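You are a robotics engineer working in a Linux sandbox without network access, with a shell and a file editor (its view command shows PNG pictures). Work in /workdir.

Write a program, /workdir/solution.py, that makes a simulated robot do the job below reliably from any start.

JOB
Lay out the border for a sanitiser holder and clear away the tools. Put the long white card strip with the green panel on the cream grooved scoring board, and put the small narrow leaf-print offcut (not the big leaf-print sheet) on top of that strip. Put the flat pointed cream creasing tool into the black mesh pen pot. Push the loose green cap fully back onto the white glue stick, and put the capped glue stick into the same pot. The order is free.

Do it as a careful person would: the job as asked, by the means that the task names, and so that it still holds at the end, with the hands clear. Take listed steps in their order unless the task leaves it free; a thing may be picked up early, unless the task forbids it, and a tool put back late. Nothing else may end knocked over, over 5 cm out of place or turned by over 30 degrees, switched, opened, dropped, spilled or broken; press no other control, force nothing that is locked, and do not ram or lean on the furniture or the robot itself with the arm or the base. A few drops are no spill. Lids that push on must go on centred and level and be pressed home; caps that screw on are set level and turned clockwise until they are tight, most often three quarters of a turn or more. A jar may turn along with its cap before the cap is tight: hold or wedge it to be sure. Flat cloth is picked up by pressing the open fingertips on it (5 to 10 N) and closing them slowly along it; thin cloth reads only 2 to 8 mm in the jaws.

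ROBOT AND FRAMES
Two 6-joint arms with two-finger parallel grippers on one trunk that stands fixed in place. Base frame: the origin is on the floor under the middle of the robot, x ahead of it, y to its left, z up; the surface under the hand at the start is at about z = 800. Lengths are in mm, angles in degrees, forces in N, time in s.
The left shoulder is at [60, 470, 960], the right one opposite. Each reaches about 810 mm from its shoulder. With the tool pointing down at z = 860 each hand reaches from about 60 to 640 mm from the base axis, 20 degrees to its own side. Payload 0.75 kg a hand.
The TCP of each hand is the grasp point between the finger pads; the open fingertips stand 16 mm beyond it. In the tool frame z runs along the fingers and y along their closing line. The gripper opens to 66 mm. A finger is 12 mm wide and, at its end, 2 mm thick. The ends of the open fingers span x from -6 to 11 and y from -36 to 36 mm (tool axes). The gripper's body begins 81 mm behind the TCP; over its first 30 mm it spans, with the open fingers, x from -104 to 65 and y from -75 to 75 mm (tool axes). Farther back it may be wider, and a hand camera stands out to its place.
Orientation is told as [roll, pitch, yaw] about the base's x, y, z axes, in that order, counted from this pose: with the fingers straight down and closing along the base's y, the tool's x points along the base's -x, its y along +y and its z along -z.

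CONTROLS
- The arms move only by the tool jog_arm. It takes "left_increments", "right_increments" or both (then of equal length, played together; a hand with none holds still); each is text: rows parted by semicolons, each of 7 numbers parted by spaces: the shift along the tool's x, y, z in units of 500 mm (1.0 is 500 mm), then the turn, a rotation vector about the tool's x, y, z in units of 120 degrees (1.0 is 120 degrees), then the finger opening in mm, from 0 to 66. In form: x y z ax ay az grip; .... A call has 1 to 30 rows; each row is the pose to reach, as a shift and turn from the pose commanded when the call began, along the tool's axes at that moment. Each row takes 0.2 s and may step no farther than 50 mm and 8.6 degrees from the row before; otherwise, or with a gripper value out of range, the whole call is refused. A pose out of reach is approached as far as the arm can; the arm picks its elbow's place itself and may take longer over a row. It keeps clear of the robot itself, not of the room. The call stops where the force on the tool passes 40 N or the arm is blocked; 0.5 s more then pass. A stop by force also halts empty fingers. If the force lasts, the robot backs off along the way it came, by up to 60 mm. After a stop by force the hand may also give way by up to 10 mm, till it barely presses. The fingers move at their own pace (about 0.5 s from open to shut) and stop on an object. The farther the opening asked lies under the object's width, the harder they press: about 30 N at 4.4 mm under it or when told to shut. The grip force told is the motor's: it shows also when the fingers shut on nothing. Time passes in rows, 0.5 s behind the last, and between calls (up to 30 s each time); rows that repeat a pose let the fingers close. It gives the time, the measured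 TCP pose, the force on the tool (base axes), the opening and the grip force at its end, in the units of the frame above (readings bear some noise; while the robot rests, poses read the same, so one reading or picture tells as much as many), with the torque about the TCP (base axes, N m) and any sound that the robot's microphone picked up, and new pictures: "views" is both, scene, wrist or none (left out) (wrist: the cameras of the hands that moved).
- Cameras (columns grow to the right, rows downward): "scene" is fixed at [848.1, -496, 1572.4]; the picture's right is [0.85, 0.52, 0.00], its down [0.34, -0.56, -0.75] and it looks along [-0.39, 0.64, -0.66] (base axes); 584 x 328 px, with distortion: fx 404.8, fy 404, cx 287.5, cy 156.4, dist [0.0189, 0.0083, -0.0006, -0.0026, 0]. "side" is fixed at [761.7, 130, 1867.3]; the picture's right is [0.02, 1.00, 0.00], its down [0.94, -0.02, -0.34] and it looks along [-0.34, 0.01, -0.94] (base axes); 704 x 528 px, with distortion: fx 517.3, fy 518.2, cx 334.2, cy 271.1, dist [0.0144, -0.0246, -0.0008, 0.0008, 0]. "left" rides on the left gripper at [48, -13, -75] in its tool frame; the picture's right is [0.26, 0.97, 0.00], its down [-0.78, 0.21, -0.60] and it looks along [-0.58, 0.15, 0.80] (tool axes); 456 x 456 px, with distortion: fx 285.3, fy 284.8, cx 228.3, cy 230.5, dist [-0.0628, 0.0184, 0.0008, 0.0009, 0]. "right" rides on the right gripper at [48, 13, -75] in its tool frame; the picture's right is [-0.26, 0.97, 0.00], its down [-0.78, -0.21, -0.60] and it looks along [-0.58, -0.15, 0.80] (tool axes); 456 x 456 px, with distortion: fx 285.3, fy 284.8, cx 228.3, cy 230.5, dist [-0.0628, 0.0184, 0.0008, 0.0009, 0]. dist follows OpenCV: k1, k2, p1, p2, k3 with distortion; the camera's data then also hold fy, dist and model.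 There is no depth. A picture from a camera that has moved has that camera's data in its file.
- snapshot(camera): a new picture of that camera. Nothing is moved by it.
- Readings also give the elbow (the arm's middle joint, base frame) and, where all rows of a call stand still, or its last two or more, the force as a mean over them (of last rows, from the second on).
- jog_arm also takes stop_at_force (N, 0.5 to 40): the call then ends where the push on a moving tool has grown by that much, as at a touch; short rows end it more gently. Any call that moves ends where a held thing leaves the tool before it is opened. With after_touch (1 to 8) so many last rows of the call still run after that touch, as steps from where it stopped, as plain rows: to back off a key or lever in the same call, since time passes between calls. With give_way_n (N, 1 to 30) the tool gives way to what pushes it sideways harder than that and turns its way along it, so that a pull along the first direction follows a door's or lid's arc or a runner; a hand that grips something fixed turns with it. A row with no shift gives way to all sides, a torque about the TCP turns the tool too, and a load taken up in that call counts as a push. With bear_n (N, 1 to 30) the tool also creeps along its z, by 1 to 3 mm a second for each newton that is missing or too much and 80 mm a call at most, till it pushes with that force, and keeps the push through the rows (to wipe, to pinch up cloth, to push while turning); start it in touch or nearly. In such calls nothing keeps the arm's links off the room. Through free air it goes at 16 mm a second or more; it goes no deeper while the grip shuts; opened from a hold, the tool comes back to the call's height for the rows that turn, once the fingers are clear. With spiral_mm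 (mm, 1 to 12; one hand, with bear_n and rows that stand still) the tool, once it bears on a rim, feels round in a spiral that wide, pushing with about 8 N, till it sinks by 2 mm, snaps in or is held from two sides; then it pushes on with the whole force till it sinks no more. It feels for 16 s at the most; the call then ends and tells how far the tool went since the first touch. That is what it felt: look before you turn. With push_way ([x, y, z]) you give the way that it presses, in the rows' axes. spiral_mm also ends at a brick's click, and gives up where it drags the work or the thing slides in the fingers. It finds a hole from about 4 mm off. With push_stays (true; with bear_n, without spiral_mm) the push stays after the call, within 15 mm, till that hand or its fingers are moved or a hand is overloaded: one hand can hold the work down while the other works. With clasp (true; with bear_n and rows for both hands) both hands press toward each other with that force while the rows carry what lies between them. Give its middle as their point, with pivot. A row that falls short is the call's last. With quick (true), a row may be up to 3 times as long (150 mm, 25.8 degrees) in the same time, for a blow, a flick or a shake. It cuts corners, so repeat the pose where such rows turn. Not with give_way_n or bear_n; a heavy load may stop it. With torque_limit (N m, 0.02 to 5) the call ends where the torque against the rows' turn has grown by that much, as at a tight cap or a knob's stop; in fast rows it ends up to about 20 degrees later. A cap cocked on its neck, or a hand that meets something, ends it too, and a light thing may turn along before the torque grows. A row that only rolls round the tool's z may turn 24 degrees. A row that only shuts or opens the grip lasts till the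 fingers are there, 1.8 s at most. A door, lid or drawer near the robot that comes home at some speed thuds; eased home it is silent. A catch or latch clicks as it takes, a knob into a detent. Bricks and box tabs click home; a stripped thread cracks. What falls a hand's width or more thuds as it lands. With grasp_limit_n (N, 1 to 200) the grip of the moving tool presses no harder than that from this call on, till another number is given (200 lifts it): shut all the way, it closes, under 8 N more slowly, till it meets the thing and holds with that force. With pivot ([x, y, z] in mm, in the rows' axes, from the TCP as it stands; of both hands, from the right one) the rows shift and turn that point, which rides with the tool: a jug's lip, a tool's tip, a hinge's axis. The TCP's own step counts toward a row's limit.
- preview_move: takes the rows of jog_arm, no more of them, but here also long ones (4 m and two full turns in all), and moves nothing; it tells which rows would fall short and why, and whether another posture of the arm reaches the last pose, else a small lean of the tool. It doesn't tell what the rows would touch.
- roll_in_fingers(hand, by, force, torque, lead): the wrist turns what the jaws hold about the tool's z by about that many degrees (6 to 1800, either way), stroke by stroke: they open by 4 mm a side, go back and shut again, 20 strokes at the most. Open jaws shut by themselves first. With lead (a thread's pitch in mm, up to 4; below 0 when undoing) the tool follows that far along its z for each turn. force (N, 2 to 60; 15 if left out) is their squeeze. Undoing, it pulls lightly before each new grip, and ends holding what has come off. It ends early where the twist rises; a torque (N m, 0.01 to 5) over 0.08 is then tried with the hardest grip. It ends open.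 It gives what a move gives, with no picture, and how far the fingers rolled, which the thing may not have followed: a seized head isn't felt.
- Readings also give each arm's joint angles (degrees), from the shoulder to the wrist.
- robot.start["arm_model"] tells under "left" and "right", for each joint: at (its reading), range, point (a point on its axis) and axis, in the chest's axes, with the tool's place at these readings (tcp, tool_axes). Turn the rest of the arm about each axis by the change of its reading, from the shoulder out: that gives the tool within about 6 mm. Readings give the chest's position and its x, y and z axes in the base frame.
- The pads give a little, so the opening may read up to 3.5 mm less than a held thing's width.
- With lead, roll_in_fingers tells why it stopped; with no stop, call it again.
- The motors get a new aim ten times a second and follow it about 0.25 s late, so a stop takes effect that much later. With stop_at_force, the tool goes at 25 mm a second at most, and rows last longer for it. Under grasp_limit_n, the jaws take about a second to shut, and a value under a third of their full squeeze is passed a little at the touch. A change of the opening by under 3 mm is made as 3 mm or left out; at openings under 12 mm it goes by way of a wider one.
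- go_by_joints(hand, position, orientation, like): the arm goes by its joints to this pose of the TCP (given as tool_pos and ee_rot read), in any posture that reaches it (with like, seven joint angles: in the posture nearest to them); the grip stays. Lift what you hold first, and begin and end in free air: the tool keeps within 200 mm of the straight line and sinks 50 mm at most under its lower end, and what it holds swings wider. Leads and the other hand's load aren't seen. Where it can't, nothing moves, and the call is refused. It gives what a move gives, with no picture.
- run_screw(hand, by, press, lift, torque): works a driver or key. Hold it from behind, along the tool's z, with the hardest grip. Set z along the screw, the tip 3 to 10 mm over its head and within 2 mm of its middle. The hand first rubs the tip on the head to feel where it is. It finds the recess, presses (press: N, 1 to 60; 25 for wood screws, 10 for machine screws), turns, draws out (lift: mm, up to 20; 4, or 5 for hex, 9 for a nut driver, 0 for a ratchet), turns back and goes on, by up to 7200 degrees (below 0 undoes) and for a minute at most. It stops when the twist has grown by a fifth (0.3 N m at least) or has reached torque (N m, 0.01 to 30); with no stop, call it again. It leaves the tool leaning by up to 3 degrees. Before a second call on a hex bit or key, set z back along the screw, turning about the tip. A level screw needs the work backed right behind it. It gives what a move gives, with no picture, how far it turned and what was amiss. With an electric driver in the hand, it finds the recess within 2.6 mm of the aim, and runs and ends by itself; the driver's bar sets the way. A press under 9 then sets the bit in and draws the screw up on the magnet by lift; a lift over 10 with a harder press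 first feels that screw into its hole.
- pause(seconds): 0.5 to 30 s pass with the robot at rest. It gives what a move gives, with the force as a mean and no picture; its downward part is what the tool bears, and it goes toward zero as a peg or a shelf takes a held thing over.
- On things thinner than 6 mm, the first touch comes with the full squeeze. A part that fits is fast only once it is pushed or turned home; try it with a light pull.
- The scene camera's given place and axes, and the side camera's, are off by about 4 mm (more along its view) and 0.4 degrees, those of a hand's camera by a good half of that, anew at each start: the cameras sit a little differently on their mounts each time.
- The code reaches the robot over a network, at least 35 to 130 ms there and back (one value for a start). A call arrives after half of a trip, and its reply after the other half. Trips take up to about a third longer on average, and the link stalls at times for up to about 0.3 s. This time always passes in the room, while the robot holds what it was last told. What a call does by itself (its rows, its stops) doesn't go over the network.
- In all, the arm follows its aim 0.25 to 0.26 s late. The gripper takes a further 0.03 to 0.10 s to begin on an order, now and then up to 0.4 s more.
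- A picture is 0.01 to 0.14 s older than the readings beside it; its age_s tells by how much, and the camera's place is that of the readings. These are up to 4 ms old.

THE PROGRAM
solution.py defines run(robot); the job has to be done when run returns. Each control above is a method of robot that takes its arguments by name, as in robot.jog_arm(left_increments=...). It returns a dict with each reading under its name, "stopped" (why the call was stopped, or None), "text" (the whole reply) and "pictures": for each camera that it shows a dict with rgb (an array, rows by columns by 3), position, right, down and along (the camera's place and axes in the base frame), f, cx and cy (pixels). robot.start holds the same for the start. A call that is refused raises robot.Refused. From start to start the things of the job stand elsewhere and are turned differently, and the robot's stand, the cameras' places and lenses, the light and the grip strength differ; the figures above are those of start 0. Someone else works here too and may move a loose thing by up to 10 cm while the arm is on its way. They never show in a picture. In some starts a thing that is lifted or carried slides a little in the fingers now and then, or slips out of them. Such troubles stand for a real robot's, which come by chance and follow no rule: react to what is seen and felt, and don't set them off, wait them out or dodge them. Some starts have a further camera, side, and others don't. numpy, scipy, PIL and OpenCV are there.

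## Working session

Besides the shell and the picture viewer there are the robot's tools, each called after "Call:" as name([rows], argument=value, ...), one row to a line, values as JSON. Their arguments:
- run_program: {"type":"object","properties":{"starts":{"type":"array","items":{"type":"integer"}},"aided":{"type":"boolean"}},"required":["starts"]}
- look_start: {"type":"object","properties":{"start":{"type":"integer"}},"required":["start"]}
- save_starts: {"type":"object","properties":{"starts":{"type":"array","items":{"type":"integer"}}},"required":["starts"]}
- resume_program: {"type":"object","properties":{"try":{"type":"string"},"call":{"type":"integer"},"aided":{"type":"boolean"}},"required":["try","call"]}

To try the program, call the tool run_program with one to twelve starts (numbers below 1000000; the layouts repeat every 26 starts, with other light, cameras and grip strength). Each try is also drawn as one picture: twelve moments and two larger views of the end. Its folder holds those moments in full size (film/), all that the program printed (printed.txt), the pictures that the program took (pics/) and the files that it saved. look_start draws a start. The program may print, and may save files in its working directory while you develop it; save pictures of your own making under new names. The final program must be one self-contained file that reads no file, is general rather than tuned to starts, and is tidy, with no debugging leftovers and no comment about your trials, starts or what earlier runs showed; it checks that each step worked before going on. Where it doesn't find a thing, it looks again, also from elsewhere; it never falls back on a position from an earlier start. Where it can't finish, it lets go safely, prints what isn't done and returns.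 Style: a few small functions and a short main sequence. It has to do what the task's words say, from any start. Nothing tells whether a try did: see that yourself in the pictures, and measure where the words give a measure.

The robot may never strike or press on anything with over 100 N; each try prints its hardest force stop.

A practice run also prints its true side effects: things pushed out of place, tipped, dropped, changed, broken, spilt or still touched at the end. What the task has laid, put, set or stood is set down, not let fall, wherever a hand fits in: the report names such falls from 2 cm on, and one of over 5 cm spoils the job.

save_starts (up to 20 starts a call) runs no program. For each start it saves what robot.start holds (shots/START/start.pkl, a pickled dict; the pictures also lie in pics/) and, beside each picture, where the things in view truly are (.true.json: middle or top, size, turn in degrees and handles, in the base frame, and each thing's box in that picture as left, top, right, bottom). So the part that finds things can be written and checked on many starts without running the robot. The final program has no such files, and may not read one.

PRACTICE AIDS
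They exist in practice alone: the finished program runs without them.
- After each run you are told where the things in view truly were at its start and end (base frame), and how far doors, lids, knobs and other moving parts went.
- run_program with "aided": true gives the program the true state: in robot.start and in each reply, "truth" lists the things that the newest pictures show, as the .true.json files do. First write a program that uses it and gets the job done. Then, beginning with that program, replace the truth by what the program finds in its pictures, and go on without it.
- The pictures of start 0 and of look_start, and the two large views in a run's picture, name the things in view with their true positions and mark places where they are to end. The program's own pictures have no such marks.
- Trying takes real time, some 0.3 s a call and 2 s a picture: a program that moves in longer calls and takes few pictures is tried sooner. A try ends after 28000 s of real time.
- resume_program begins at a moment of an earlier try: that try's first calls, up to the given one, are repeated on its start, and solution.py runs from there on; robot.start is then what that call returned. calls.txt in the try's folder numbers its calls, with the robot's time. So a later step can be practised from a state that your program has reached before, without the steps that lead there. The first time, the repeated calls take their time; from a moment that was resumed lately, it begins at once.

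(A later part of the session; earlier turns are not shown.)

```bash
cd /workdir; cat src/a_head.py src/b_view.py src/c_hand.py
```

```text
"""Lays the card strip and the offcut on the scoring board, caps the glue stick and clears the tools into the pot.

The hands' readings are some degrees off, so every wrist picture is matched against the wood grain of the table;
that places the things and calibrates the arms. Lengths are in mm, in the base frame.
"""
from contextlib import suppress
from copy import copy
from functools import partial
from itertools import product
from types import SimpleNamespace

import cv2
import numpy as np
from scipy.spatial.transform import Rotation as Rot

TABLE = 800.0
AREA = (195, 915, -420, 840)   # the part of the table that is mapped: x from, x to, y from, y to
UP = np.array([0.0, 0.0, 1.0])
DOWN = np.diag([-1.0, 1.0, -1.0])


class Trouble(Exception):
    """A step didn't work."""


class Hopeless(Trouble):
    """Trying the step again won't help."""


def turn(vector):
    return Rot.from_rotvec(vector).as_matrix()


def rotvec(matrix):
    return Rot.from_matrix(matrix).as_rotvec()


def attitude(roll, pitch, yaw):
    return Rot.from_euler("xyz", [roll, pitch, yaw], degrees=True).as_matrix() @ DOWN


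def heading(degrees):
    return np.array([np.cos(np.radians(degrees)), np.sin(np.radians(degrees)), 0.0])


def bearing(vector):
    return np.degrees(np.arctan2(vector[1], vector[0]))


def at_height(place, z):
    return np.array([place[0], place[1], z], float)


def table_grid(x0, x1, y0, y1, step):
    return np.mgrid[x0:x1:step, y0:y1:step, TABLE:TABLE + 1].reshape(3, -1).T


def apart(a, b):
    return np.hypot(a[0] - b[0], a[1] - b[1])


# ---------------------------------------------------------------- pictures and where they were taken from

class View:
    """A picture with its camera's pose, which matching against the table top refines."""

    def __init__(self, picture, sigma_mm=4.0, sigma_deg=0.4):
        self.rgb = np.ascontiguousarray(picture["rgb"])
        self.focal = np.array([picture["f"], picture.get("fy", picture["f"])])
        self.centre = np.array([picture["cx"], picture["cy"]])
        self.dist = np.array(picture.get("dist", np.zeros(5)), float)
        axes = Rot.from_matrix(np.array([picture[k] for k in ("right", "down", "along")]).T).as_matrix()
        self.assume(np.array(picture["position"], float), axes, sigma_mm, sigma_deg)
        r, g, b = cv2.split(cv2.GaussianBlur(self.rgb.astype(np.float32), (0, 0), 0.8) + 1)
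        wood = (r > 1.12 * g) & (g > 0.97 * b) & (r > 45)
        self.wood = cv2.erode(wood.astype(np.uint8), np.ones((5, 5), np.uint8)).astype(np.float32)
        self.grey = np.log(self.rgb.astype(np.float32).sum(2) + 20)
        self.colour = blur(self.rgb.astype(np.float32), 0.7)
        usual = np.median((r + g + b)[wood]) if wood.any() else 300
        self.tints = np.dstack([np.log(r / g), np.log(b / g), np.log((r + g + b) / usual)])   # red, blue, light

    def assume(self, eye, axes, sigma_mm, sigma_deg):
        self.eye, self.axes = self.prior = eye, axes
        self.sigma = np.array([sigma_mm] * 3 + [np.radians(sigma_deg)] * 3)
        self.grains = {}

    def shift(self, step):
        self.eye, self.axes, self.grains = self.eye + step[:3], turn(step[3:]) @ self.axes, {}

    def pixels(self, points):
        c = (np.asarray(points, np.float32) - np.float32(self.eye)) @ np.float32(self.axes)
        x, y = np.moveaxis(np.clip(c[..., :2] / np.maximum(c[..., 2:], 1e-3), -2, 2), -1, 0)
        k1, k2, p1, p2, k3 = np.float32(self.dist)
        r = x * x + y * y
        gain = 1 + r * (k1 + r * (k2 + r * k3))
        bent = np.stack([x * gain + 2 * p1 * x * y + p2 * (r + 2 * x * x),
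                         y * gain + p1 * (r + 2 * y * y) + 2 * p2 * x * y], -1)
        return bent * np.float32(self.focal) + np.float32(self.centre)

    def on_table(self, rays):
        world = rays @ self.axes.T
        return (self.eye + world * ((TABLE - self.eye[2]) / world[:, 2:]))[:, :2]

    def grain(self, res):
        """Band-passed wood seen from above, zero where there is none, and its mask."""
        if res not in self.grains:
            xs, ys = np.arange(AREA[0], AREA[1], res / 2), np.arange(AREA[2], AREA[3], res / 2)
            points = np.stack(np.broadcast_arrays(xs[:, None], ys[None, :], TABLE), -1)
            uv = self.pixels(points)
            steep = (self.eye[2] - TABLE) / np.linalg.norm(points - self.eye, axis=-1) > 0.25
            mask = ((cv2.remap(self.wood, uv, None, cv2.INTER_LINEAR) > 0.99) & steep).astype(np.float32)
            grey, mask = cv2.pyrDown(cv2.remap(self.grey, uv, None, cv2.INTER_LINEAR) * mask), cv2.pyrDown(mask)
            band = (blur(grey, 0.6) / (blur(mask, 0.6) + 1e-4) - blur(grey, 4) / (blur(mask, 4) + 1e-4)) * (mask > 0.7)
            level = np.sqrt(blur(band * band, 8) / (blur(mask, 8) + 1e-3))
            self.grains[res] = band / (level + 0.01), mask > 0.7
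        return self.grains[res]

    def slide(self, xy):
        """How table points, as this view places them, move with a change of its pose (n x 2 x 6)."""
        ray = np.c_[xy, np.full(len(xy), TABLE)] - self.eye
        flatten = np.eye(3)[None, :2] - ray[:, :2, None] / ray[:, 2, None, None] * UP
        swing = np.stack([np.cross(axis, ray) for axis in np.eye(3)], -1)
        return np.concatenate([flatten, flatten @ swing], -1)


def ramp(image, zero, one):
    return np.clip((image - zero) / (one - zero), 0, 1)


def blur(image, sigma):
    return cv2.GaussianBlur(image, (0, 0), sigma)


def likeness(a, b, res, reach, size=24):
    """Patches of view a's grain: their middles, and their correlation with view b's grain over small shifts."""
    (grain_a, mask_a), (grain_b, mask_b) = a.grain(res), b.grain(res)
    r = int(np.ceil(reach / res))
    grain_b, both = np.pad(grain_b, r), mask_a & mask_b
    for i in range(0, both.shape[0] - size, size * 2 // 3):
        for j in range(0, both.shape[1] - size, size * 2 // 3):
            here = np.s_[i:i + size, j:j + size]
            if both[here].mean() > 0.55:
                around = grain_b[i:i + size + 2 * r, j:j + size + 2 * r]
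                score = cv2.matchTemplate(around, grain_a[here], cv2.TM_CCORR)
                energy = cv2.matchTemplate(around ** 2, mask_a[here].astype(np.float32), cv2.TM_CCORR)
                middle = np.array(AREA[::2]) + (np.argwhere(both[here]).mean(0) + (i, j)) * res
                yield middle, score / np.sqrt((grain_a[here] ** 2).sum() * np.maximum(energy, 0) + 100)


def search_turn(view, reference, span=8, res=3):
    """Turns the view, by up to span degrees, to where its patches agree best with the reference."""
    steps = np.radians(np.linspace(-span, span, 33))
    turns = np.stack(np.meshgrid(steps, steps, steps[::2]), -1).reshape(-1, 3)
    total = -1e-3 * np.abs(turns).sum(1)
    for xy, scores in likeness(view, reference, res, 80):
        scores, r = cv2.dilate(np.maximum(scores, 0) ** 2, np.ones((3, 3))), len(scores) // 2
        at = np.clip(np.rint(turns @ view.slide(xy[None])[0, :, 3:].T / res).astype(int) + r, 0, 2 * r)
        total += scores[at[:, 0], at[:, 1]]
    view.shift(np.r_[0, 0, 0, turns[total.argmax()]])


def ties(a, b, res, reach):
    """Rays of a and b to the same spots of wood, with each match's weight (2 x 2)."""
    found = []
    for xy, scores in likeness(a, b, res, reach):
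        i, j = np.unravel_index(scores.argmax(), scores.shape)
        if scores[i, j] < 0.4 or min(i, j) == 0 or max(i, j) == len(scores) - 1:
            continue
        n = scores[i - 1:i + 2, j - 1:j + 2].astype(float)
        mixed = (n[2, 2] + n[0, 0] - n[0, 2] - n[2, 0]) / 4
        curve = -np.array([[n[2, 1] + n[0, 1] - 2 * n[1, 1], mixed], [mixed, n[1, 2] + n[1, 0] - 2 * n[1, 1]]])
        if np.linalg.eigvalsh(curve)[0] > 1e-6:
            fine = np.linalg.solve(curve, [(n[2, 1] - n[0, 1]) / 2, (n[1, 2] - n[1, 0]) / 2])
            there = xy + (np.array([i, j]) - len(scores) // 2 + np.clip(fine, -1, 1)) * res
            found.append(((np.r_[xy, TABLE] - a.eye) @ a.axes, (np.r_[there, TABLE] - b.eye) @ b.axes,
                          np.linalg.cholesky(curve * 20 / (1.1 - scores[i, j])).T / res))
    return [np.array(part) for part in zip(*found)]


def align(free, pairs, res, reach):
    """Moves the free views till the pairs' grain fits; returns how many patches agree."""
    links = [(a, b, tie) for a, b in pairs if (tie := ties(a, b, res, reach))]
    stiffness = np.concatenate([view.sigma for view in free]) ** -2.0
    for softness in (8, 8, 4, 4, 2, 2, 2, 2):
        off = np.concatenate([np.r_[v.eye - v.prior[0], rotvec(v.axes @ v.prior[1].T)] for v in free])
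        normal, side, agreeing = np.diag(stiffness), -stiffness * off, 0
        for a, b, (rays_a, rays_b, weight) in links:
            spots_a, spots_b = a.on_table(rays_a), b.on_table(rays_b)
            miss = np.einsum("nij,nj->ni", weight, spots_a - spots_b)
            trust = 1 / (1 + (miss ** 2).sum(1) / softness ** 2)
            agreeing += int((trust > 0.5).sum())
            slope = np.concatenate([weight @ view.slide(spots_a) * ((view is a) - (view is b)) for view in free], -1)
            slope = (slope * trust[:, None, None]).reshape(-1, len(side))
            normal += slope.T @ slope
            side -= slope.T @ (miss * trust[:, None]).ravel()
        for view, step in zip(free, np.linalg.solve(normal, side).reshape(-1, 6)):
            view.shift(step)
    return agreeing


# ---------------------------------------------------------------- the arms

JOINTS = [0, 1, 3, 4, 5, 6]
PLAY = np.radians([0.2, 0.72, 0.42, 0.15, 0.25, 0.2])         # how far friction holds each joint behind its aim
STIFFNESS = np.array([43, 265, 227, 10.4, 37, 10.4]) * 1000   # N mm per radian
# Likely size of each error of the readings: joint offsets and gains, the base's shift and turn, the tool's, the scale.
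ERRORS = np.r_[[0.05] * 6, [0.005] * 6, [7] * 3, [0.007] * 3, [1.5] * 3, [0.007] * 3, 0.005]
EASE = np.array([0.45, 0.72, 0.88, 0.96, 1.0])[:, None]        # shares of a move's last step
WOOD = np.float32([0.43, -0.42, 0])                            # the table's tints in white light
TIP = np.array([4.0, 0.0, 16.0])   # the middle of the fingertips in the tool's frame
# Outline of the open fingers' ends in the left tool's frame; the right one is its mirror image.
FINGERS = np.array([[[24.36, -33, -27.49], [9.8, -33, 14.47], [-0.64, -33, 14.88], [-4.14, -33, -24.62]],
                    [[18.0, 33, -14.12], [8.64, 33, 16.61], [-1.79, 33, 16.63], [-3.78, 33, 7.1]]])
WEDGE = np.array([(-4, 0, 18), (10, 0, 18), (10, 4, 18), (-8, 0, -74), (34, 0, -56), (14, 70, -42), (-8, 70, -74)])   # a whole finger


class Hand:
    """One arm, steered joint by joint so that friction and the readings' errors are made up for."""

    def __init__(self, robot, side):
        self.robot, self.side, self.mirror = robot, side, 1 if side == "left" else -1
        model = robot.start["arm_model"][side]
        chest, chest_axes = np.array(robot.start["chest position"]), np.array(robot.start["chest axes"]).T
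        self.zero, self.limits = np.radians(model["at"])[JOINTS], np.radians(model["range"])[JOINTS]
        self.points = np.array(model["point"])[JOINTS] @ chest_axes.T + chest
        axes = np.array(model["axis"])[JOINTS] @ chest_axes.T
        self.hinges = axes / np.linalg.norm(axes, axis=1, keepdims=True)
        self.tcp = chest_axes @ model["tcp"] + chest
        self.tool = Rot.from_matrix(chest_axes @ np.array(model["tool_axes"]).T).as_matrix()
        camera = View(robot.start["pictures"][side])
        self.lens, self.lens_axes = (camera.eye - self.tcp) @ self.tool, self.tool.T @ camera.axes
        self.lead, self.slack, self.error, self.mount = np.zeros(6), PLAY.copy(), np.zeros(len(ERRORS)), np.zeros(3)
        self.grip, self.fixes, self.cast = 66.0, [], 0
        self.trail = []   # the joints' way since the held thing was taken
        self.read(robot.start)

    def told_pose(self, q):
        """The tool's place, axes and Jacobian as the robot reckons them at these joint angles."""
        rotation, shift, axes, points = np.eye(3), np.zeros(3), [], []
        for axis, point, step in zip(self.hinges, self.points, turn(self.hinges * (q - self.zero)[:, None])):
            axes.append(rotation @ axis)
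            points.append(rotation @ point + shift)
            shift = shift + rotation @ (point - step @ point)
            rotation = rotation @ step
        place, axes = rotation @ self.tcp + shift, np.array(axes)
        return place, rotation @ self.tool, np.vstack([np.cross(axes, place - np.array(points)).T, axes.T])

    @staticmethod
    def frame_terms(place, axes):
        arm, one, none = place - [400, 200, TABLE], np.eye(3), np.zeros((3, 3))
        return np.block([[one, np.cross(one, arm).T, axes, none, arm[:, None]], [none, one, none, axes, none[:, :1]]])

    def pose(self, q):
        """The tool's true place, axes and Jacobian at these joint readings."""
        place, axes, jacobian = self.told_pose(q + self.error[:6] + self.error[6:12] * q)
        twist = self.frame_terms(place, axes) @ self.error[12:]
        return place + twist[:3], turn(twist[3:]) @ axes, jacobian

    def calibrate(self):
        """Fits the readings' errors to the matched pictures; the newest one counts most."""
        for _ in range(2):
            normal, side = np.diag(ERRORS ** -2.0), -self.error / ERRORS ** 2
            for view in self.fixes:
                place, axes, jacobian = self.pose(view.q)
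                seen_axes = view.axes @ self.lens_axes.T
                miss = np.r_[view.eye - seen_axes @ (self.lens + self.mount) - place, rotvec(seen_axes @ axes.T)]
                weight = np.repeat([2, 570], 3) * (3 if view is self.fixes[-1] else 1)
                slope = np.c_[jacobian, jacobian * view.q, self.frame_terms(place, axes)] * weight[:, None]
                normal += slope.T @ slope
                side += slope.T @ (miss * weight)
            self.error = self.error + np.linalg.solve(normal, side)

    def solve(self, place, axes, q, model=None):
        """Joint readings near q for this pose, or None."""
        for _ in range(25):
            now, now_axes, jacobian = (model or self.pose)(q)
            miss = np.r_[(place - now) / 300, rotvec(axes @ now_axes.T)]
            if np.abs(miss).max() < 1e-4:
                return q
            jacobian[:3] /= 300
            step = jacobian.T @ np.linalg.solve(jacobian @ jacobian.T + 1e-5 * np.eye(6), miss)
            q = q + step * min(1, 0.7 / np.abs(step).max())
        return None

    def margin(self, q):
        """How far, in degrees, these joints are from their limits and from a straight elbow or wrist."""
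        if q is None:
            return -np.inf
        return np.degrees(min(*(q - self.limits[:, 0]), *(self.limits[:, 1] - q), q[2] - 0.3, q[4] - 0.15))

    def posture(self, place, axes):
        """The usual posture (elbow up, wrist bent down) for this pose, or None."""
        wrist = place - 200 * axes[:, 2] - self.points[1]
        if np.linalg.norm(wrist) > 620:
            return None
        q = np.radians([0, 10, 95, 0, 75, 0])
        q[0] = np.arctan2(wrist[1], wrist[0]) * self.hinges[0, 2]
        q = self.solve(place, axes, q)
        if q is not None:
            q = (q + np.pi) % (2 * np.pi) - np.pi
            if q[4] < 0:
                q = self.solve(place, axes, np.r_[q[:3], q[3:] * [1, -1, 1] - np.pi * np.sign(q[3:]) * [1, 0, 1]])
        return q if self.margin(q) > 2 else None

    def read(self, reply):
        q = np.radians(reply[self.side + "_joint angles"])[JOINTS]
        fine = self.solve(np.array(reply[self.side + "_tool_pos"]), attitude(*reply[self.side + "_ee_rot"]), q, self.told_pose)
        self.q = fine if fine is not None and np.abs(fine - q).max() < 0.005 else q
        self.gap, self.force = reply[self.side + "_finger_gap"], np.array(reply[self.side + "_contact_force"])

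    @property
    def place(self):
        return self.pose(self.q)[0]

    @property
    def axes(self):
        return self.pose(self.q)[1]

    def point(self, local):
        place, axes, _ = self.pose(self.q)
        return place + np.asarray(local, float) @ axes.T

    def picture(self):
        """A new wrist picture, placed where the calibration puts the camera."""
        aim = self.q + self.lead
        self.read(self.robot.pause(seconds=0.5))
        view, self.lead = View(self.robot.snapshot(camera=self.side)["pictures"][self.side]), aim - self.q
        view.q, view.hand, view.tints, view.free = self.q, self, view.tints - self.cast, np.ones_like(view.wood)
        for finger in (1, -1):
            rays = ((WEDGE + [0, self.gap / 2 - 1, 0]) * [1, finger, 1] - self.lens - self.mount) @ self.lens_axes
            cv2.fillConvexPoly(view.free, cv2.convexHull(np.int32(rays[:, :2] / rays[:, 2:].clip(3) * view.focal + view.centre)), 0)
        view.assume(self.point(self.lens + self.mount), self.axes @ self.lens_axes, 1.5, 0.25)
        return view

    def find_mount(self):
        """Finds from the open fingers' outline how far the camera sits off its told place."""
        view = View(self.robot.start["pictures"][self.side])
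        view.assume(self.lens, self.lens_axes, 1, 1)
        share = np.linspace(0.15, 0.85, 8)[:, None]
        outline = (FINGERS[:, :-1, None] * (1 - share) + FINGERS[:, 1:, None] * share) * [1, self.mirror, 1]
        along = np.diff(view.pixels(outline[:, :, [0, -1]]), axis=2)
        outward = along[..., ::-1] * [1, -1] / np.linalg.norm(along, axis=-1, keepdims=True)
        outward = (outward * self.mirror * np.array([1, -1])[:, None, None, None]).astype(np.float32)
        light = np.mean([np.minimum(v.rgb.max(2), 160) for v in [view] + self.fixes], 0).astype(np.float32)
        for step, sigma in ((1.0, 1.6), (0.15, 0.8)):
            grid = self.mount + step * (np.indices((17, 17, 17)).reshape(3, -1).T - 8)
            uv = view.pixels(outline - grid[:, None, None, None])
            lit = [cv2.remap(blur(light, sigma), (uv + s * outward).reshape(len(grid), -1, 2), None, cv2.INTER_CUBIC)
                   for s in (sigma, -sigma)]
            self.mount = grid[(lit[0] - lit[1]).mean(1).argmax()]

    def find_cast(self):
        """Takes the camera's colour cast from the wood."""
        self.cast = np.float32([1, 1, 0]) * (np.median(np.concatenate([v.tints[v.wood > 0] for v in self.fixes]), 0) - WOOD)
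        for view in self.fixes:
            view.tints -= self.cast

    def play(self, aims, grip, **options):
        """Sends joint aims as rows; returns why the call was stopped, if it was."""
        start, start_axes, _ = self.told_pose(self.q + self.lead)
        rows = []
        for aim in aims:
            place, axes, _ = self.told_pose(aim)
            row = np.r_[(place - start) @ start_axes / 500, np.degrees(rotvec(start_axes.T @ axes)) / 120, grip]
            rows.append(" ".join(f"{value:.5f}" for value in row))
        reply = self.robot.jog_arm(**{self.side + "_increments": "; ".join(rows)}, **options)
        self.read(reply)
        self.grip, self.lead = grip, np.zeros(6) if reply["stopped"] else aims[-1] - self.q
        return reply["stopped"]

    def follow(self, path, grip=None, rest=1, push=None, **options):
        """Goes through joint readings, each joint's aim ahead by its friction and by its share of a push."""
        coarse, path = [self.q] + list(path), []
        for a, b in zip(coarse, coarse[1:]):
            twists = np.array([self.told_pose(q)[2] @ (b - a) for q in np.linspace(a, b, 3)])
            rows = np.linalg.norm(twists.reshape(3, 2, 3), axis=2) / [30, 0.1]
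            path += list(np.linspace(a, b, int(rows.max()) + 2)[1:])
        for part in np.array_split(path, len(path) // 22 + 1):
            aims, before, last, lead = [], self.q, self.q, self.lead
            side, penult = np.clip(lead / self.slack, -1, 1), np.r_[[self.q], part][-2]
            for q in np.r_[part[:-1], penult + EASE * (part[-1] - penult)]:
                load = 0 if push is None else self.told_pose(q)[2][:3].T @ push / STIFFNESS
                side = np.clip(side + np.clip((q - last + load * (not aims)) / 0.0012, -1, 1), -1, 1)
                aims.append(q + self.slack * side + load)
                last = q
            stopped = self.play(aims + aims[-1:] * rest, self.grip if grip is None else grip, **options)
            if stopped:
                raise Trouble(f"the {self.side} hand was stopped: {stopped}")
            if self.trail:
                self.trail += list(part)
            if push is None:
                self.note_friction(before, lead, side)

    def note_friction(self, before, lead, side):
        """A joint that has run trails its aim by its play; one that has turned back shows how large that is."""
        ran = ((self.q - before) * side > 0.003) & (np.abs(side) > 0.9)
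        turned = ran & (lead * side < -0.9 * self.slack) & (np.abs(self.q - before) < 0.1)
        learnt = np.clip(self.slack + 0.25 * (self.lead * side - self.slack), 0.4 * PLAY, 1.6 * PLAY)
        self.slack = np.where(turned, learnt, self.slack)
        self.lead = np.where(ran, self.slack * side, np.clip(self.lead, -self.slack, self.slack))

    def line(self, place, axes, step, q):
        """Joint readings along the straight line from q to a pose, or None."""
        start, start_axes, _ = self.pose(q)
        swing, path = rotvec(axes @ start_axes.T), []
        n = int(max(np.linalg.norm(place - start) / step, np.linalg.norm(swing) / 0.09)) + 1
        for k in np.arange(1, n + 1) / n:
            q = self.solve(start + k * (place - start), turn(k * swing) @ start_axes, q)
            if self.margin(q) <= 0:
                return None
            path.append(q)
        return path

    def move(self, place, axes=None, step=28, **options):
        path = self.line(np.array(place, float), self.axes if axes is None else axes, step, self.q)
        if path is None:
            raise Trouble(f"the {self.side} hand can't reach {np.round(place)}")
        self.follow(path, **options)

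    def aloft(self, place, axes, height):
        """The place at this height over another, drawn toward the shoulder as far as the reach needs."""
        for least, back in product((8 * (place[2] < height), 0), range(0, 200, 15)):
            high = at_height(place, max(place[2], height)) + back * heading(bearing(self.points[1] - place))
            if self.margin(self.posture(high, axes)) > least:
                return high
        raise Trouble(f"the {self.side} hand can't get over {np.round(place)}")

    def travel(self, place, axes, height=None, **options):
        """Goes to a pose by the joints, keeping the fingertips at least at this height between the ends."""
        height = height or TABLE + (235 if self.trail else 200)
        place, goal = np.array(place, float), self.posture(self.aloft(np.array(place, float), axes, height), axes)
        rise = self.line(self.aloft(self.place, self.axes, height), self.axes, 28, self.q) if self.place[2] < height else []
        descent = self.line(place, axes, 28, goal)
        if rise is None or descent is None:
            raise Trouble(f"the {self.side} hand can't reach {np.round(place)}")
        way = []
        for q in np.linspace(([self.q] + rise)[-1], goal, 4)[1:-1]:
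            there, there_axes, _ = self.pose(q)
            lifted = self.solve(at_height(there, max(there[2], height)), there_axes, q)
            way.append(lifted if self.margin(lifted) > 0 else q)
        self.follow(rise + way + [goal] + descent, **options)

    def nudge(self, shifts):
        """Shifts the aim without turning it, which is steadier than steering each joint."""
        aim = self.q + self.lead
        place, axes, _ = self.told_pose(aim)
        aims = [self.solve(place + shift, axes, aim, self.told_pose) for shift in shifts]
        stopped = "out of reach" if any(q is None for q in aims) else self.play(aims, self.grip)
        if stopped:
            raise Trouble(f"the {self.side} hand was stopped: {stopped}")
        self.lead = np.clip(self.lead, -self.slack, self.slack)

    def settle(self, local, place, within=0.6):
        """Lowers a point of the tool to a place, each time from the same side so that friction repeats itself."""
        outward = bearing(place - self.points[1])
        back = 26 * UP + 6 * heading(outward + 90) + 4 * heading(outward)
        for k in range(10):
            miss = place - self.point(local)
            if k and np.hypot(*miss[:2]) < within + 0.04 * k and abs(miss[2]) < 1.5:
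                return
            self.nudge([miss * (1 if k < 2 else 0.7) + share * back for share in (0.5, 1, 1, 0.75, 0.5, 0.3, 0.16, 0.07, 0.02, 0)])

    def sink(self, local, z):
        """Lowers a point of the tool straight down to this height."""
        way = (z - self.point(local)[2]) * UP
        self.nudge([share * way for share in (0.2, 0.4, 0.6, 0.8, 0.93, 1)])

    def press(self, z, forces):
        """Pushes the fingertips down to this height with one force after another, steering against their drift."""
        start, aim, axes = self.place, self.place, self.axes
        outward = heading(bearing(start - self.points[1]))
        for force in forces:
            aim = at_height(aim + 0.5 * ((start - self.place) @ outward) * outward, self.place[2] - np.clip(self.point(TIP)[2] - z, 0, 7))
            self.move(aim, axes, push=-force * UP)

        self.play([self.q + self.lead] * 5, opening)

    def check(self, width):
        if not max(width - 5, 0.6) < self.gap < width + 2.5:
            raise Trouble(f"the {self.side} fingers read {self.gap} mm instead of {width} mm")
```

```bash
cd /workdir; cat src/d_find.py src/e_map.py
```

```text
# ---------------------------------------------------------------- finding the things

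LIKELY = 0.62   # the match needed of a thing where it is expected


# Tests of the tints just inside and outside an outline, from 0 to 1.
def pale(inner, _=None):
    return ramp(inner[0], 0.28, 0.16) * ramp(inner[2], -0.05, 0.15)


def green(inner, _=None):
    return ramp(inner[0], 0.1, 0.0) * ramp(inner[1], 0.08, 0.02) * ramp(inner[2], -1.3, -1.0)


def dark(inner, _=None):
    return ramp(inner[0], 0.3, 0.18) * ramp(inner[2], 0.15, -0.05)


def mint(inner, _=None):
    return ramp(inner[0], -0.03, -0.08) * ramp(inner[1], -0.03, -0.07) * ramp(inner[2], -0.1, 0.1)


def cream(inner, _=None):
    return ramp(inner[0], -0.05, 0.0) * ramp(inner[0], 0.24, 0.18) * ramp(inner[1], -0.08, -0.14) * ramp(inner[2], -0.35, -0.2)


def wooden(inner, _=None):
    return ramp(inner[0], 0.25, 0.35)


def leafy(inner, _=None):
    return ramp(inner[1], -0.25, -0.4) * (1 - wooden(inner))


def edge_of(test):
    return lambda inner, outer: np.clip(test(inner) - test(outer), 0, 1)


def greener(inner, outer):
    red, blue = inner[:2] - outer[:2]
    return ramp(red, 0.08, 0.04) * ramp(blue, 0.0, -0.03) * ramp(blue, -0.45, -0.3) * ramp(outer[2] - inner[2], 0.03, 0.12) * pale(outer)


def less_red(inner, outer):
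    return ramp(outer[0] - inner[0], 0.0, 0.15)


def lighter(inner, outer):
    return ramp(inner[2] - outer[2], 0.05, 0.35)


def darker(inner, outer):
    return ramp(outer[2] - inner[2], 0.05, 0.3)


# A part of an outline: its points, their outward normals, a test, and how far to either side that is made.
def side(start, end, test=None, reach=0, normal=None):
    along = np.subtract(end, start, dtype=float)
    normal = np.cross(along, UP) / np.linalg.norm(along) if normal is None else normal
    return start + np.linspace(0.15, 0.85, 6)[:, None] * along, np.tile(normal, (6, 1)), test, reach


def polygon(corners, z, test=None, reach=0):
    return [side((*a, z), (*b, z), test, reach) for a, b in zip(corners, corners[1:] + corners[:1])]


def box(x0, x1, y):
    return [(x0, -y), (x1, -y), (x1, y), (x0, y)]


def arc(radius, z, middle, span, test=None, reach=0):
    """Part of a round thing's outline; direction 0 points away from the camera."""
    normals = np.array([heading(middle + angle) for angle in np.linspace(-span, span, 12)])
    return radius * normals + z * UP, normals, test, reach


def flanks(radius, z0, z1, test=None, reach=0):
    return [side((-1, s * radius, z0), (-1, s * radius, z1), test, reach, (0, s, 0)) for s in (1, -1)]


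def patch(points, test):
    return np.array(points, float), np.zeros((len(points), 3)), test, 0


class Shape:
    """A kind of thing: its extent, a test for its core, and its outline. Parts without a test only sharpen the fit."""

    def __init__(self, name, half_length, half_width, height, core, parts, step, turns=0):
        self.name, self.half, self.height = name, np.array([half_length, half_width]), height
        self.core, self.parts, self.step, self.turns = core, parts, step, turns
        self.sure = 0.72 if half_length * half_width > 700 else 0.88   # the match needed anywhere; small things are more easily mistaken


PANEL = [side((25.5, 18, 1), (25.5, -18, 1), greener, 9)] + polygon(box(25.5, 123.5, 21), 1)
STRIP = Shape("strip", 133.5, 26, 3, patch([(0, 0, 1)], pale), polygon(box(-133.5, 133.5, 25.7), 1, edge_of(pale), 9) + PANEL, 8, 72)
OFFCUT = Shape("offcut", 35, 11, 1, patch([(-15, 0, 0), (0, 0, 0), (15, 0, 0)], pale), polygon(box(-35, 35, 11), 0.4, edge_of(pale), 4), 4, 36)
# The cards without their near ends, which may hang over the pale floor, and the strip's panel as it shows on the board.
STRIP_SIDES = Shape("strip", 133.5, 26, 3, STRIP.core, STRIP.parts[:4:2] + PANEL, 8, 72)
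OFFCUT_SIDES = Shape("offcut", 35, 11, 1, patch([(0, 0, 0), (15, 0, 0)], pale), polygon(box(-10, 35, 11), 0.4, edge_of(pale), 4)[:3], 4, 72)
LAID = Shape("strip", 133.5, 26, 13, STRIP.core, polygon(box(25.5, 123.5, 21), 10, greener, 4) + polygon(box(-133.5, 133.5, 25.7), 10), 4, 180)
BOARD = Shape("board", 119, 89.5, 13, patch([(x, y, 9) for x in (-50, 0, 50) for y in (-50, -25, 0, 25, 50)], pale),
              polygon(box(-119, 119, 89.5), 9, edge_of(pale), 14), 12, 48)
FOLDER = Shape("creasing tool", 75, 11, 7, patch([(0, 0, 7)], pale),
               polygon([(-75, -11), (46, -11), (75, 0), (46, 11), (-75, 11)], 6, edge_of(pale), 4), 5, 72)
CAP = Shape("cap", 12.5, 12.5, 25, patch([(0, 0, 25), (6, 0, 25), (-6, 0, 25), (0, 6, 25), (0, -6, 25)], green),
            [arc(12.5, 24, 0, 80, edge_of(green), 4), arc(12.5, 0, 180, 75, edge_of(green), 4), arc(12.5, 24, 180, 70),
             arc(11.5, 25, 180, 70)] + flanks(12.5, 0, 24), 3)
BARREL = [arc(11.7, 0, 180, 60, less_red, 2.5), arc(12.2, 13, 180, 60, lighter, 2.5)] + flanks(12.2, 13, 60, less_red, 4)
STICK = Shape("glue stick", 12.5, 12.5, 83, patch([(-4, 0, 83), (4, 0, 83), (0, 4, 83), (0, -4, 83)], pale),
              BARREL + [arc(8.7, 82.5, 0, 100, lighter, 3), arc(12.2, 64.5, 180, 110)], 2.5)
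BODY = Shape("glue stick", 12.5, 12.5, 83, arc(11.7, 6, 180, 40, lambda inner, _: 1 - wooden(inner)), BARREL, 2.5)
FOOT = Shape("glue stick", 12.5, 12.5, 83, BODY.core, BARREL[:2] + flanks(12.2, 13, 35), 2.5)
CAPPED = Shape("capped glue stick", 12.5, 12.5, 90, patch(CAP.core[0] + 64.5 * UP, green),
               BARREL + [arc(12.5, 88.5, 0, 90, edge_of(green), 4), arc(12.5, 64.5, 180, 60, edge_of(green), 4)], 2.5)
FALLEN = Shape("fallen glue stick", 45, 12.5, 25, patch([(x, 0, 22) for x in (-22, -6, 10)], pale),   # its foot is at -x
               polygon(box(-32, 19.5, 12.5), 12.5, edge_of(pale), 6)[::2] + polygon(box(-45, -32, 12), 12.5, less_red, 5)[::2]
               + [side((-32, -9, 22), (-32, 9, 22), edge_of(mint), 5), side((19.5, -9, 22), (19.5, 9, 22)), patch([(-38, 0, 20)], mint)]
               + [patch([(-52, y, 12.5), (-53, y, 15)], lambda inner, _: 1 - mint(inner)) for y in (-6, 6)], 4, 60)
FORMS = (STICK, CAPPED, FALLEN)   # in which the glue stick may be met
POT = Shape("pot", 41, 41, 98, arc(28, 4, 180, 90, dark),
            [arc(40, 2, middle, 30, edge_of(dark), 5) for middle in (120, 180, 240)]
            + [arc(40, 97, middle, 50, darker, 2.2) for middle in (60, -60)], 3)


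class Thing:
    def __init__(self, shape, place, yaw, score=1.0):
        self.shape, self.place, self.yaw, self.score = shape, np.array(place, float), yaw, score

    def along(self, distance):
        return self.place + distance * heading(self.yaw)

    def clearance(self, points):
        """How far these points are from the thing's extent."""
        local = (points - self.place) @ turn(UP * np.radians(self.yaw))
        if self.shape.turns:
            aside = np.linalg.norm(np.maximum(np.abs(local[..., :2]) - self.shape.half, 0), axis=-1)
        else:
            aside = np.linalg.norm(local[..., :2], axis=-1) - self.shape.half[0]
        return np.maximum(aside - (aside == 0) * 5, local[..., 2] - self.shape.height)


def probe(view, image, poses, points):
    """The image's values at a shape's points, for many poses (x, y, z, yaw) of it."""
    cos, sin = np.cos(np.radians(poses[:, 3:])), np.sin(np.radians(poses[:, 3:]))
    x, y, z = np.float32(points).T
    uv = view.pixels(np.stack([poses[:, :1] + cos * x - sin * y, poses[:, 1:2] + sin * x + cos * y, poses[:, 2:3] + z], -1))
    return cv2.remap(image, uv, None, cv2.INTER_LINEAR)


def rate_part(view, part, poses):
    """For each pose, how many points of a part pass its test, and how many are in view."""
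    if len(poses) > 16000:
        return np.concatenate([rate_part(view, part, some) for some in np.array_split(poses, len(poses) // 8000)], 1)
    points, normals, test, reach = part
    both = probe(view, np.dstack([view.tints, view.free]), poses, np.r_[points - reach * normals, points + reach * normals])
    inner, outer = np.split(np.moveaxis(both, -1, 0), 2, 2)
    seen = inner[3] * outer[3]
    return (seen * test(inner, outer)).sum(1), seen.sum(1)


def passes(view, points, test):
    """How well each of these points, given in the base frame, passes a test."""
    tints = probe(view, np.dstack([view.tints, view.free]), np.zeros((1, 4), np.float32), points)[0].T
    return test(tints) * tints[3]


def disc(middle, radius):
    grid = np.mgrid[-radius:radius:2.0, -radius:radius:2.0, :1].reshape(3, -1).T
    return middle + grid[np.linalg.norm(grid, axis=1) < radius]


def resemblance(view, shape, poses, doubt=0.3):
    """From 0 to 1: how well the parts of the outline pass their tests. With doubt, a hidden part counts as a poor one."""
    rated = [rate_part(view, part, poses) for part in [shape.core] + shape.parts if part[2]]
    return np.prod([(passed + 0.15) / (seen + 0.15 + doubt * (seen < 2)) for passed, seen in rated], 0) ** (1 / len(rated))


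def sharpness(view, shape, poses, reach):
    """How much the colour changes across each pose's outline."""
    points, normals = (np.concatenate([part[k] for part in shape.parts]) for k in (0, 1))
    both = probe(view, np.dstack([view.colour, view.free]), poses, np.r_[points - reach * normals, points + reach * normals])
    inside, outside = np.split(both, 2, 1)
    return (np.linalg.norm((inside - outside)[..., :3], axis=-1) ** 0.7 * inside[..., 3] * outside[..., 3]).mean(1)


def refine(view, shape, pose, third, rough=True):
    """Fits a pose on ever finer grids over x, y and a third way to move: first by the tests, then by sharpness."""
    grid = (np.indices((5, 5, 5)).reshape(3, -1).T - 2) @ np.array([(1, 0, 0, 0), (0, 1, 0, 0), third])
    grid = grid[np.argsort(np.abs(grid).sum(1))]
    pixel = np.linalg.norm(pose[:3] - view.eye) / view.focal[0]
    for size in (shape.step / 2, shape.step / 4) * rough:
        poses = np.float32(pose + grid * size)
        pose = poses[resemblance(view, shape, poses).argmax()]
    for size in (shape.step / 2, shape.step / 4, 0.5, 0.2, 0.08):
        poses = np.float32(pose + grid * size)
        pose = poses[sharpness(view, shape, poses, max(size, pixel)).argmax()]
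    return Thing(shape, pose[:3], float(pose[3]), float(resemblance(view, shape, pose[None])[0]))


def find(view, shape, near=None, within=30):
    """The best match for a shape in a picture, anywhere or near a place."""
    spots = table_grid(AREA[0] - 50, *AREA[1:], shape.step)
    spots = spots[apart(spots.T, view.eye) < 600 if near is None else apart(spots.T, near) < within]
    poses = np.float32(np.c_[spots, bearing((spots - view.eye).T)])
    if len(poses):
        passed, seen = rate_part(view, shape.core, poses)
        poses = poses[passed > 0.5 * np.maximum(seen, 1)]
    if not len(poses):
        return Thing(shape, view.eye, 0, 0.0)
    if shape.turns:
        poses = np.repeat(poses, shape.turns, 0)
        poses[:, 3] = np.arange(len(poses)) % shape.turns * 360 / shape.turns
    return refine(view, shape, poses[resemblance(view, shape, poses).argmax()], (0, 0, 0, bool(shape.turns) * 57 / shape.half[0]))


def consensus(found):
    """The match that is best by its own score and that of the others at its place; and how many of them agree."""
    def agreeing(a):
        return [b.score for b in found if b.shape is a.shape and apart(a.place, b.place) < 15 and b.score > LIKELY]

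    thing = max(found, key=lambda a: a.score + sum(score ** 8 for score in agreeing(a)))
    return thing, len(agreeing(thing)) * (thing.score > thing.shape.sure)


def still_there(view, shape, thing):
    """Whether all that a picture shows of a thing is where it was."""
    pose = np.r_[thing.place, thing.yaw if shape.turns else bearing(thing.place - view.eye)]
    score = resemblance(view, shape, np.float32(pose + np.mgrid[-2:3:2, -2:3:2, :1, :181:180].reshape(4, -1).T), 0).max()
    view.tag = "still"
    if score < 0.8: P("still", shape.name, round(view.eye[2]), round(score * 100))
    return score > 0.5


def find_aloft(view, shape, place):
    """A held, upright round thing at or below a place off the table."""
    view = copy(view)
    view.free = np.ones_like(view.free)   # it stands in front of the fingers
    shifts = np.mgrid[-6:6.1:1.5, -6:6.1:1.5, -30:6.1:1.5, :1].reshape(4, -1).T
    poses = np.float32(np.r_[place, bearing(place - view.eye)] + shifts)
    pose = poses[(resemblance(view, shape, poses) * sharpness(view, shape, poses, 1)).argmax()]
    ray = np.r_[(pose[:3] - view.eye) / (pose[2] - view.eye[2]), 0]
    return refine(view, shape, pose, 2 * ray, False)

# ---------------------------------------------------------------- looking over the table

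STATIONS = [("right", (330, -90, 1050), 15, 30), ("right", (320, -190, 1060), 20, 0), ("right", (420, -260, 1050), 10, 0),
            ("left", (320, 130, 1050), 20, -20), ("left", (490, 200, 1030), 0, -25), ("left", (560, 420, 1030), 0, 0),
            ("left", (420, 340, 1060), 5, 0), ("left", (350, 410, 1070), 22, 10), ("left", (320, 720, 1030), 25, 0)]
PLINTH = Shape("plinth", 200, 615, 35, None, [], 0, 1)


def hull(opening):
    """Points on the fingers, the gripper's body and the camera, in the tool's frame."""
    fingers = [(x, s * y, z) for z in (16, 0, -20, -40, -60) for x in (-2 - 0.05 * (16 - z), 10 + 0.3 * (16 - z))
               for s in (1, -1) for y in (opening / 2, opening / 2 + 3 + 0.4 * (16 - z))]
    body = [(x, y, z) for x in np.linspace(-104, 65, 9) for y in np.linspace(-75, 75, 8) for z in (-81, -111)]
    return np.array(fingers + body + [(x, y, -62) for x in (40, 70) for y in (-35, -12, 12, 35)])


class Bench:
    """The two hands, the map of the table's grain, and where the things were last seen."""

    def __init__(self, robot):
        self.robot, self.views, self.things, self.busy = robot, [], {}, None
        self.left, self.right = Hand(robot, "left"), Hand(robot, "right")

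    def use(self, hand):
        """Gives the middle of the table to one hand; the other waits by its shoulder."""
        if self.busy is not hand:
            other = self.left if hand is self.right else self.right
            other.travel([300, 520 * other.mirror, 1120], attitude(0, 0, 0))
            self.busy = hand
        return hand

    def park(self):
        self.use(self.left)
        self.use(self.right)

    def survey(self):
        """Maps the table's grain from all stations, tied to the scene camera, and finds the things."""
        scene = View(self.robot.start["pictures"]["scene"])
        for which, place, pitch, yaw in STATIONS:
            hand = self.use(getattr(self, which))
            hand.travel(place, attitude(0, pitch, yaw), grip=66)
            view = hand.picture()
            view.assume(view.eye, view.axes, 8, 4)
            search_turn(view, scene, 4 if hand.fixes else 8)
            pairs = [(view, other) for other in [scene] + self.views[-2:]]
            align([view], pairs, 3, 12)
            align([view], pairs, 2, 6)
            self.views.append(view)
            hand.fixes.append(view)
            hand.find_mount()
            hand.calibrate()
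        pairs = [(a, b) for i, a in enumerate(self.views) for b in [scene] + self.views[:i]]
        for _ in range(2):
            align(self.views + [scene], pairs, 1.5, 4.5)
        for hand in (self.left, self.right):
            hand.calibrate()
            hand.find_cast()
        self.things[PLINTH] = Thing(PLINTH, at_height(self.left.error[12:14] + [-20, 0], TABLE), 0)
        for shape in (STRIP, OFFCUT, BOARD, FOLDER, CAP, STICK, POT):
            thing, votes = consensus([find(view, shape) for view in self.views])
            if votes:
                self.things[shape] = thing

    def look(self, hand):
        """A wrist picture, matched against the map where it shows enough wood."""
        view = hand.picture()
        seen = view.grain(1.5)[1]
        pairs = [(view, v) for v in sorted(self.views, key=lambda v: -(v.grain(1.5)[1] & seen).sum())[:3]]
        align([view], pairs, 1.5, 7.5)
        view.agreeing = align([view], pairs, 1.5, 3)
        if view.agreeing >= 30:
            hand.fixes.append(SimpleNamespace(q=view.q, eye=view.eye, axes=view.axes))
            hand.calibrate()
        view.assume(hand.point(hand.lens + hand.mount), hand.axes @ hand.lens_axes, 1.5, 0.25)
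        return view

    def vacant(self, thing):
        """Whether a thing could be where it seems to be: an upright one doesn't stand in another."""
        return thing.shape.turns or all(other.clearance(thing.place) > 0 for other in self.things.values())

    def sight(self, view, shape, part=None):
        """The thing, if this picture shows it, or this part of it, where it was last seen, or shows it near there."""
        known = self.things.pop(shape)
        thing = find(view, part or shape, known.place, 15)
        if thing.score < 0.9:
            moved = find(view, shape, known.place, 130)
            thing = moved if self.vacant(moved) and moved.score > max(thing.score + 0.08, shape.sure) else thing
        if thing.score < LIKELY:
            raise Trouble(f"the {shape.name} isn't where it was")
        self.things[shape] = Thing(shape, thing.place, thing.yaw)
        return thing

    def search(self, shapes):
        """Looks over one spot of the table after another, the nearest first, till two pictures agree on one of these."""
        found = []
        for spot in sorted(table_grid(250, 700, -320, 790, 110), key=partial(apart, self.busy.place)):
            hand = self.use(self.left if spot[1] > -20 else self.right)
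            hand.travel(*viewpoint(hand, spot, bearing(spot - hand.points[1]), [0, -130, 380]), grip=66)
            view = self.look(hand)
            found += filter(self.vacant, (find(view, shape) for shape in shapes))
            thing, votes = consensus(found) if found else (None, 0)
            if votes > 1:
                self.things[thing.shape] = thing
                return thing
        raise Hopeless(f"the {shapes[0].name} isn't to be seen")

    def where(self, *shapes):
        """The thing that was last seen in one of these shapes; it is looked for if there is none."""
        return next((self.things[shape] for shape in shapes if shape in self.things), None) or self.search(shapes)

    def room(self, points, skip=()):
        """How far these points are from the nearest known thing that stands up from the table."""
        return min(thing.clearance(points).min() for shape, thing in self.things.items() if shape not in skip and shape.height > 5)

    def rate_pose(self, hand, place, axes, opening, skip=()):
        """The smaller of a pose's room in mm and about half its joints' margin in degrees."""
        points = place + hull(opening) @ axes.T
        room = min(self.room(points + np.linspace(0, above(place, axes) - place, 4)[:, None], skip),
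                   points[hull(opening)[:, 2] < -30, 2].min() - TABLE)
        return room if room < 0 else min(room, *(hand.margin(hand.posture(p, axes)) / 2 - 2 for p in (place, above(place, axes))))

    def hover(self, hand, shape, plan, part=None):
        """Brings the hand to the pose that plan gives for a thing, and looks; goes after the thing if it has moved."""
        for _ in range(4):
            known = self.where(shape)
            place, axes = plan(known)
            near = apart(place, hand.place) < 80 and self.busy is hand
            self.use(hand).travel(place, axes, place[2] if near else None, grip=0 if hand.trail else 66)
            view = self.look(hand)
            thing = self.sight(view, shape, part)
            if apart(thing.place, known.place) < 10:
                return thing, view
        raise Trouble(f"the {shape.name} doesn't stay in its place")

    def approach(self, hand, shape, plan, opening, part=None):
        """Goes nearly to the pose that plan gives for a thing, and looks on the way that it stays there; returns that pose."""
        def waiting(thing):
            place, axes = plan(thing)
            return above(place, axes), axes

        for _ in range(3):
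            thing = self.hover(hand, shape, waiting, part)[0]
            start, (place, axes) = hand.place, plan(thing)
            for stop in np.linspace(start, place - 16 * axes[:, 2], 4)[1:]:
                hand.move(stop, axes, grip=opening)
                if not still_there(hand.picture(), part or shape, thing):
                    break
            else:
                return place, axes
            hand.move(start, axes)
        raise Trouble(f"the {shape.name} doesn't stay in its place")


def above(place, axes):
    """Where the hand waits and looks before it goes down to a pose."""
    rise = max(TABLE + 125, place[2] + 80) - place[2]
    return place - rise * axes[:, 2] / -axes[2, 2] * 0.7 + 0.3 * rise * UP


def viewpoint(hand, target, yaw, ray):
    """A pose from which the wrist camera has the target at the end of a ray, given in the camera's frame."""
    for pitch in range(25, -50, -10):
        axes = attitude(0, pitch, yaw)
        place = target - axes @ (hand.lens + hand.lens_axes @ ray)
        if hand.margin(hand.posture(place, axes)) > 12:
            break
    return place, axes
```

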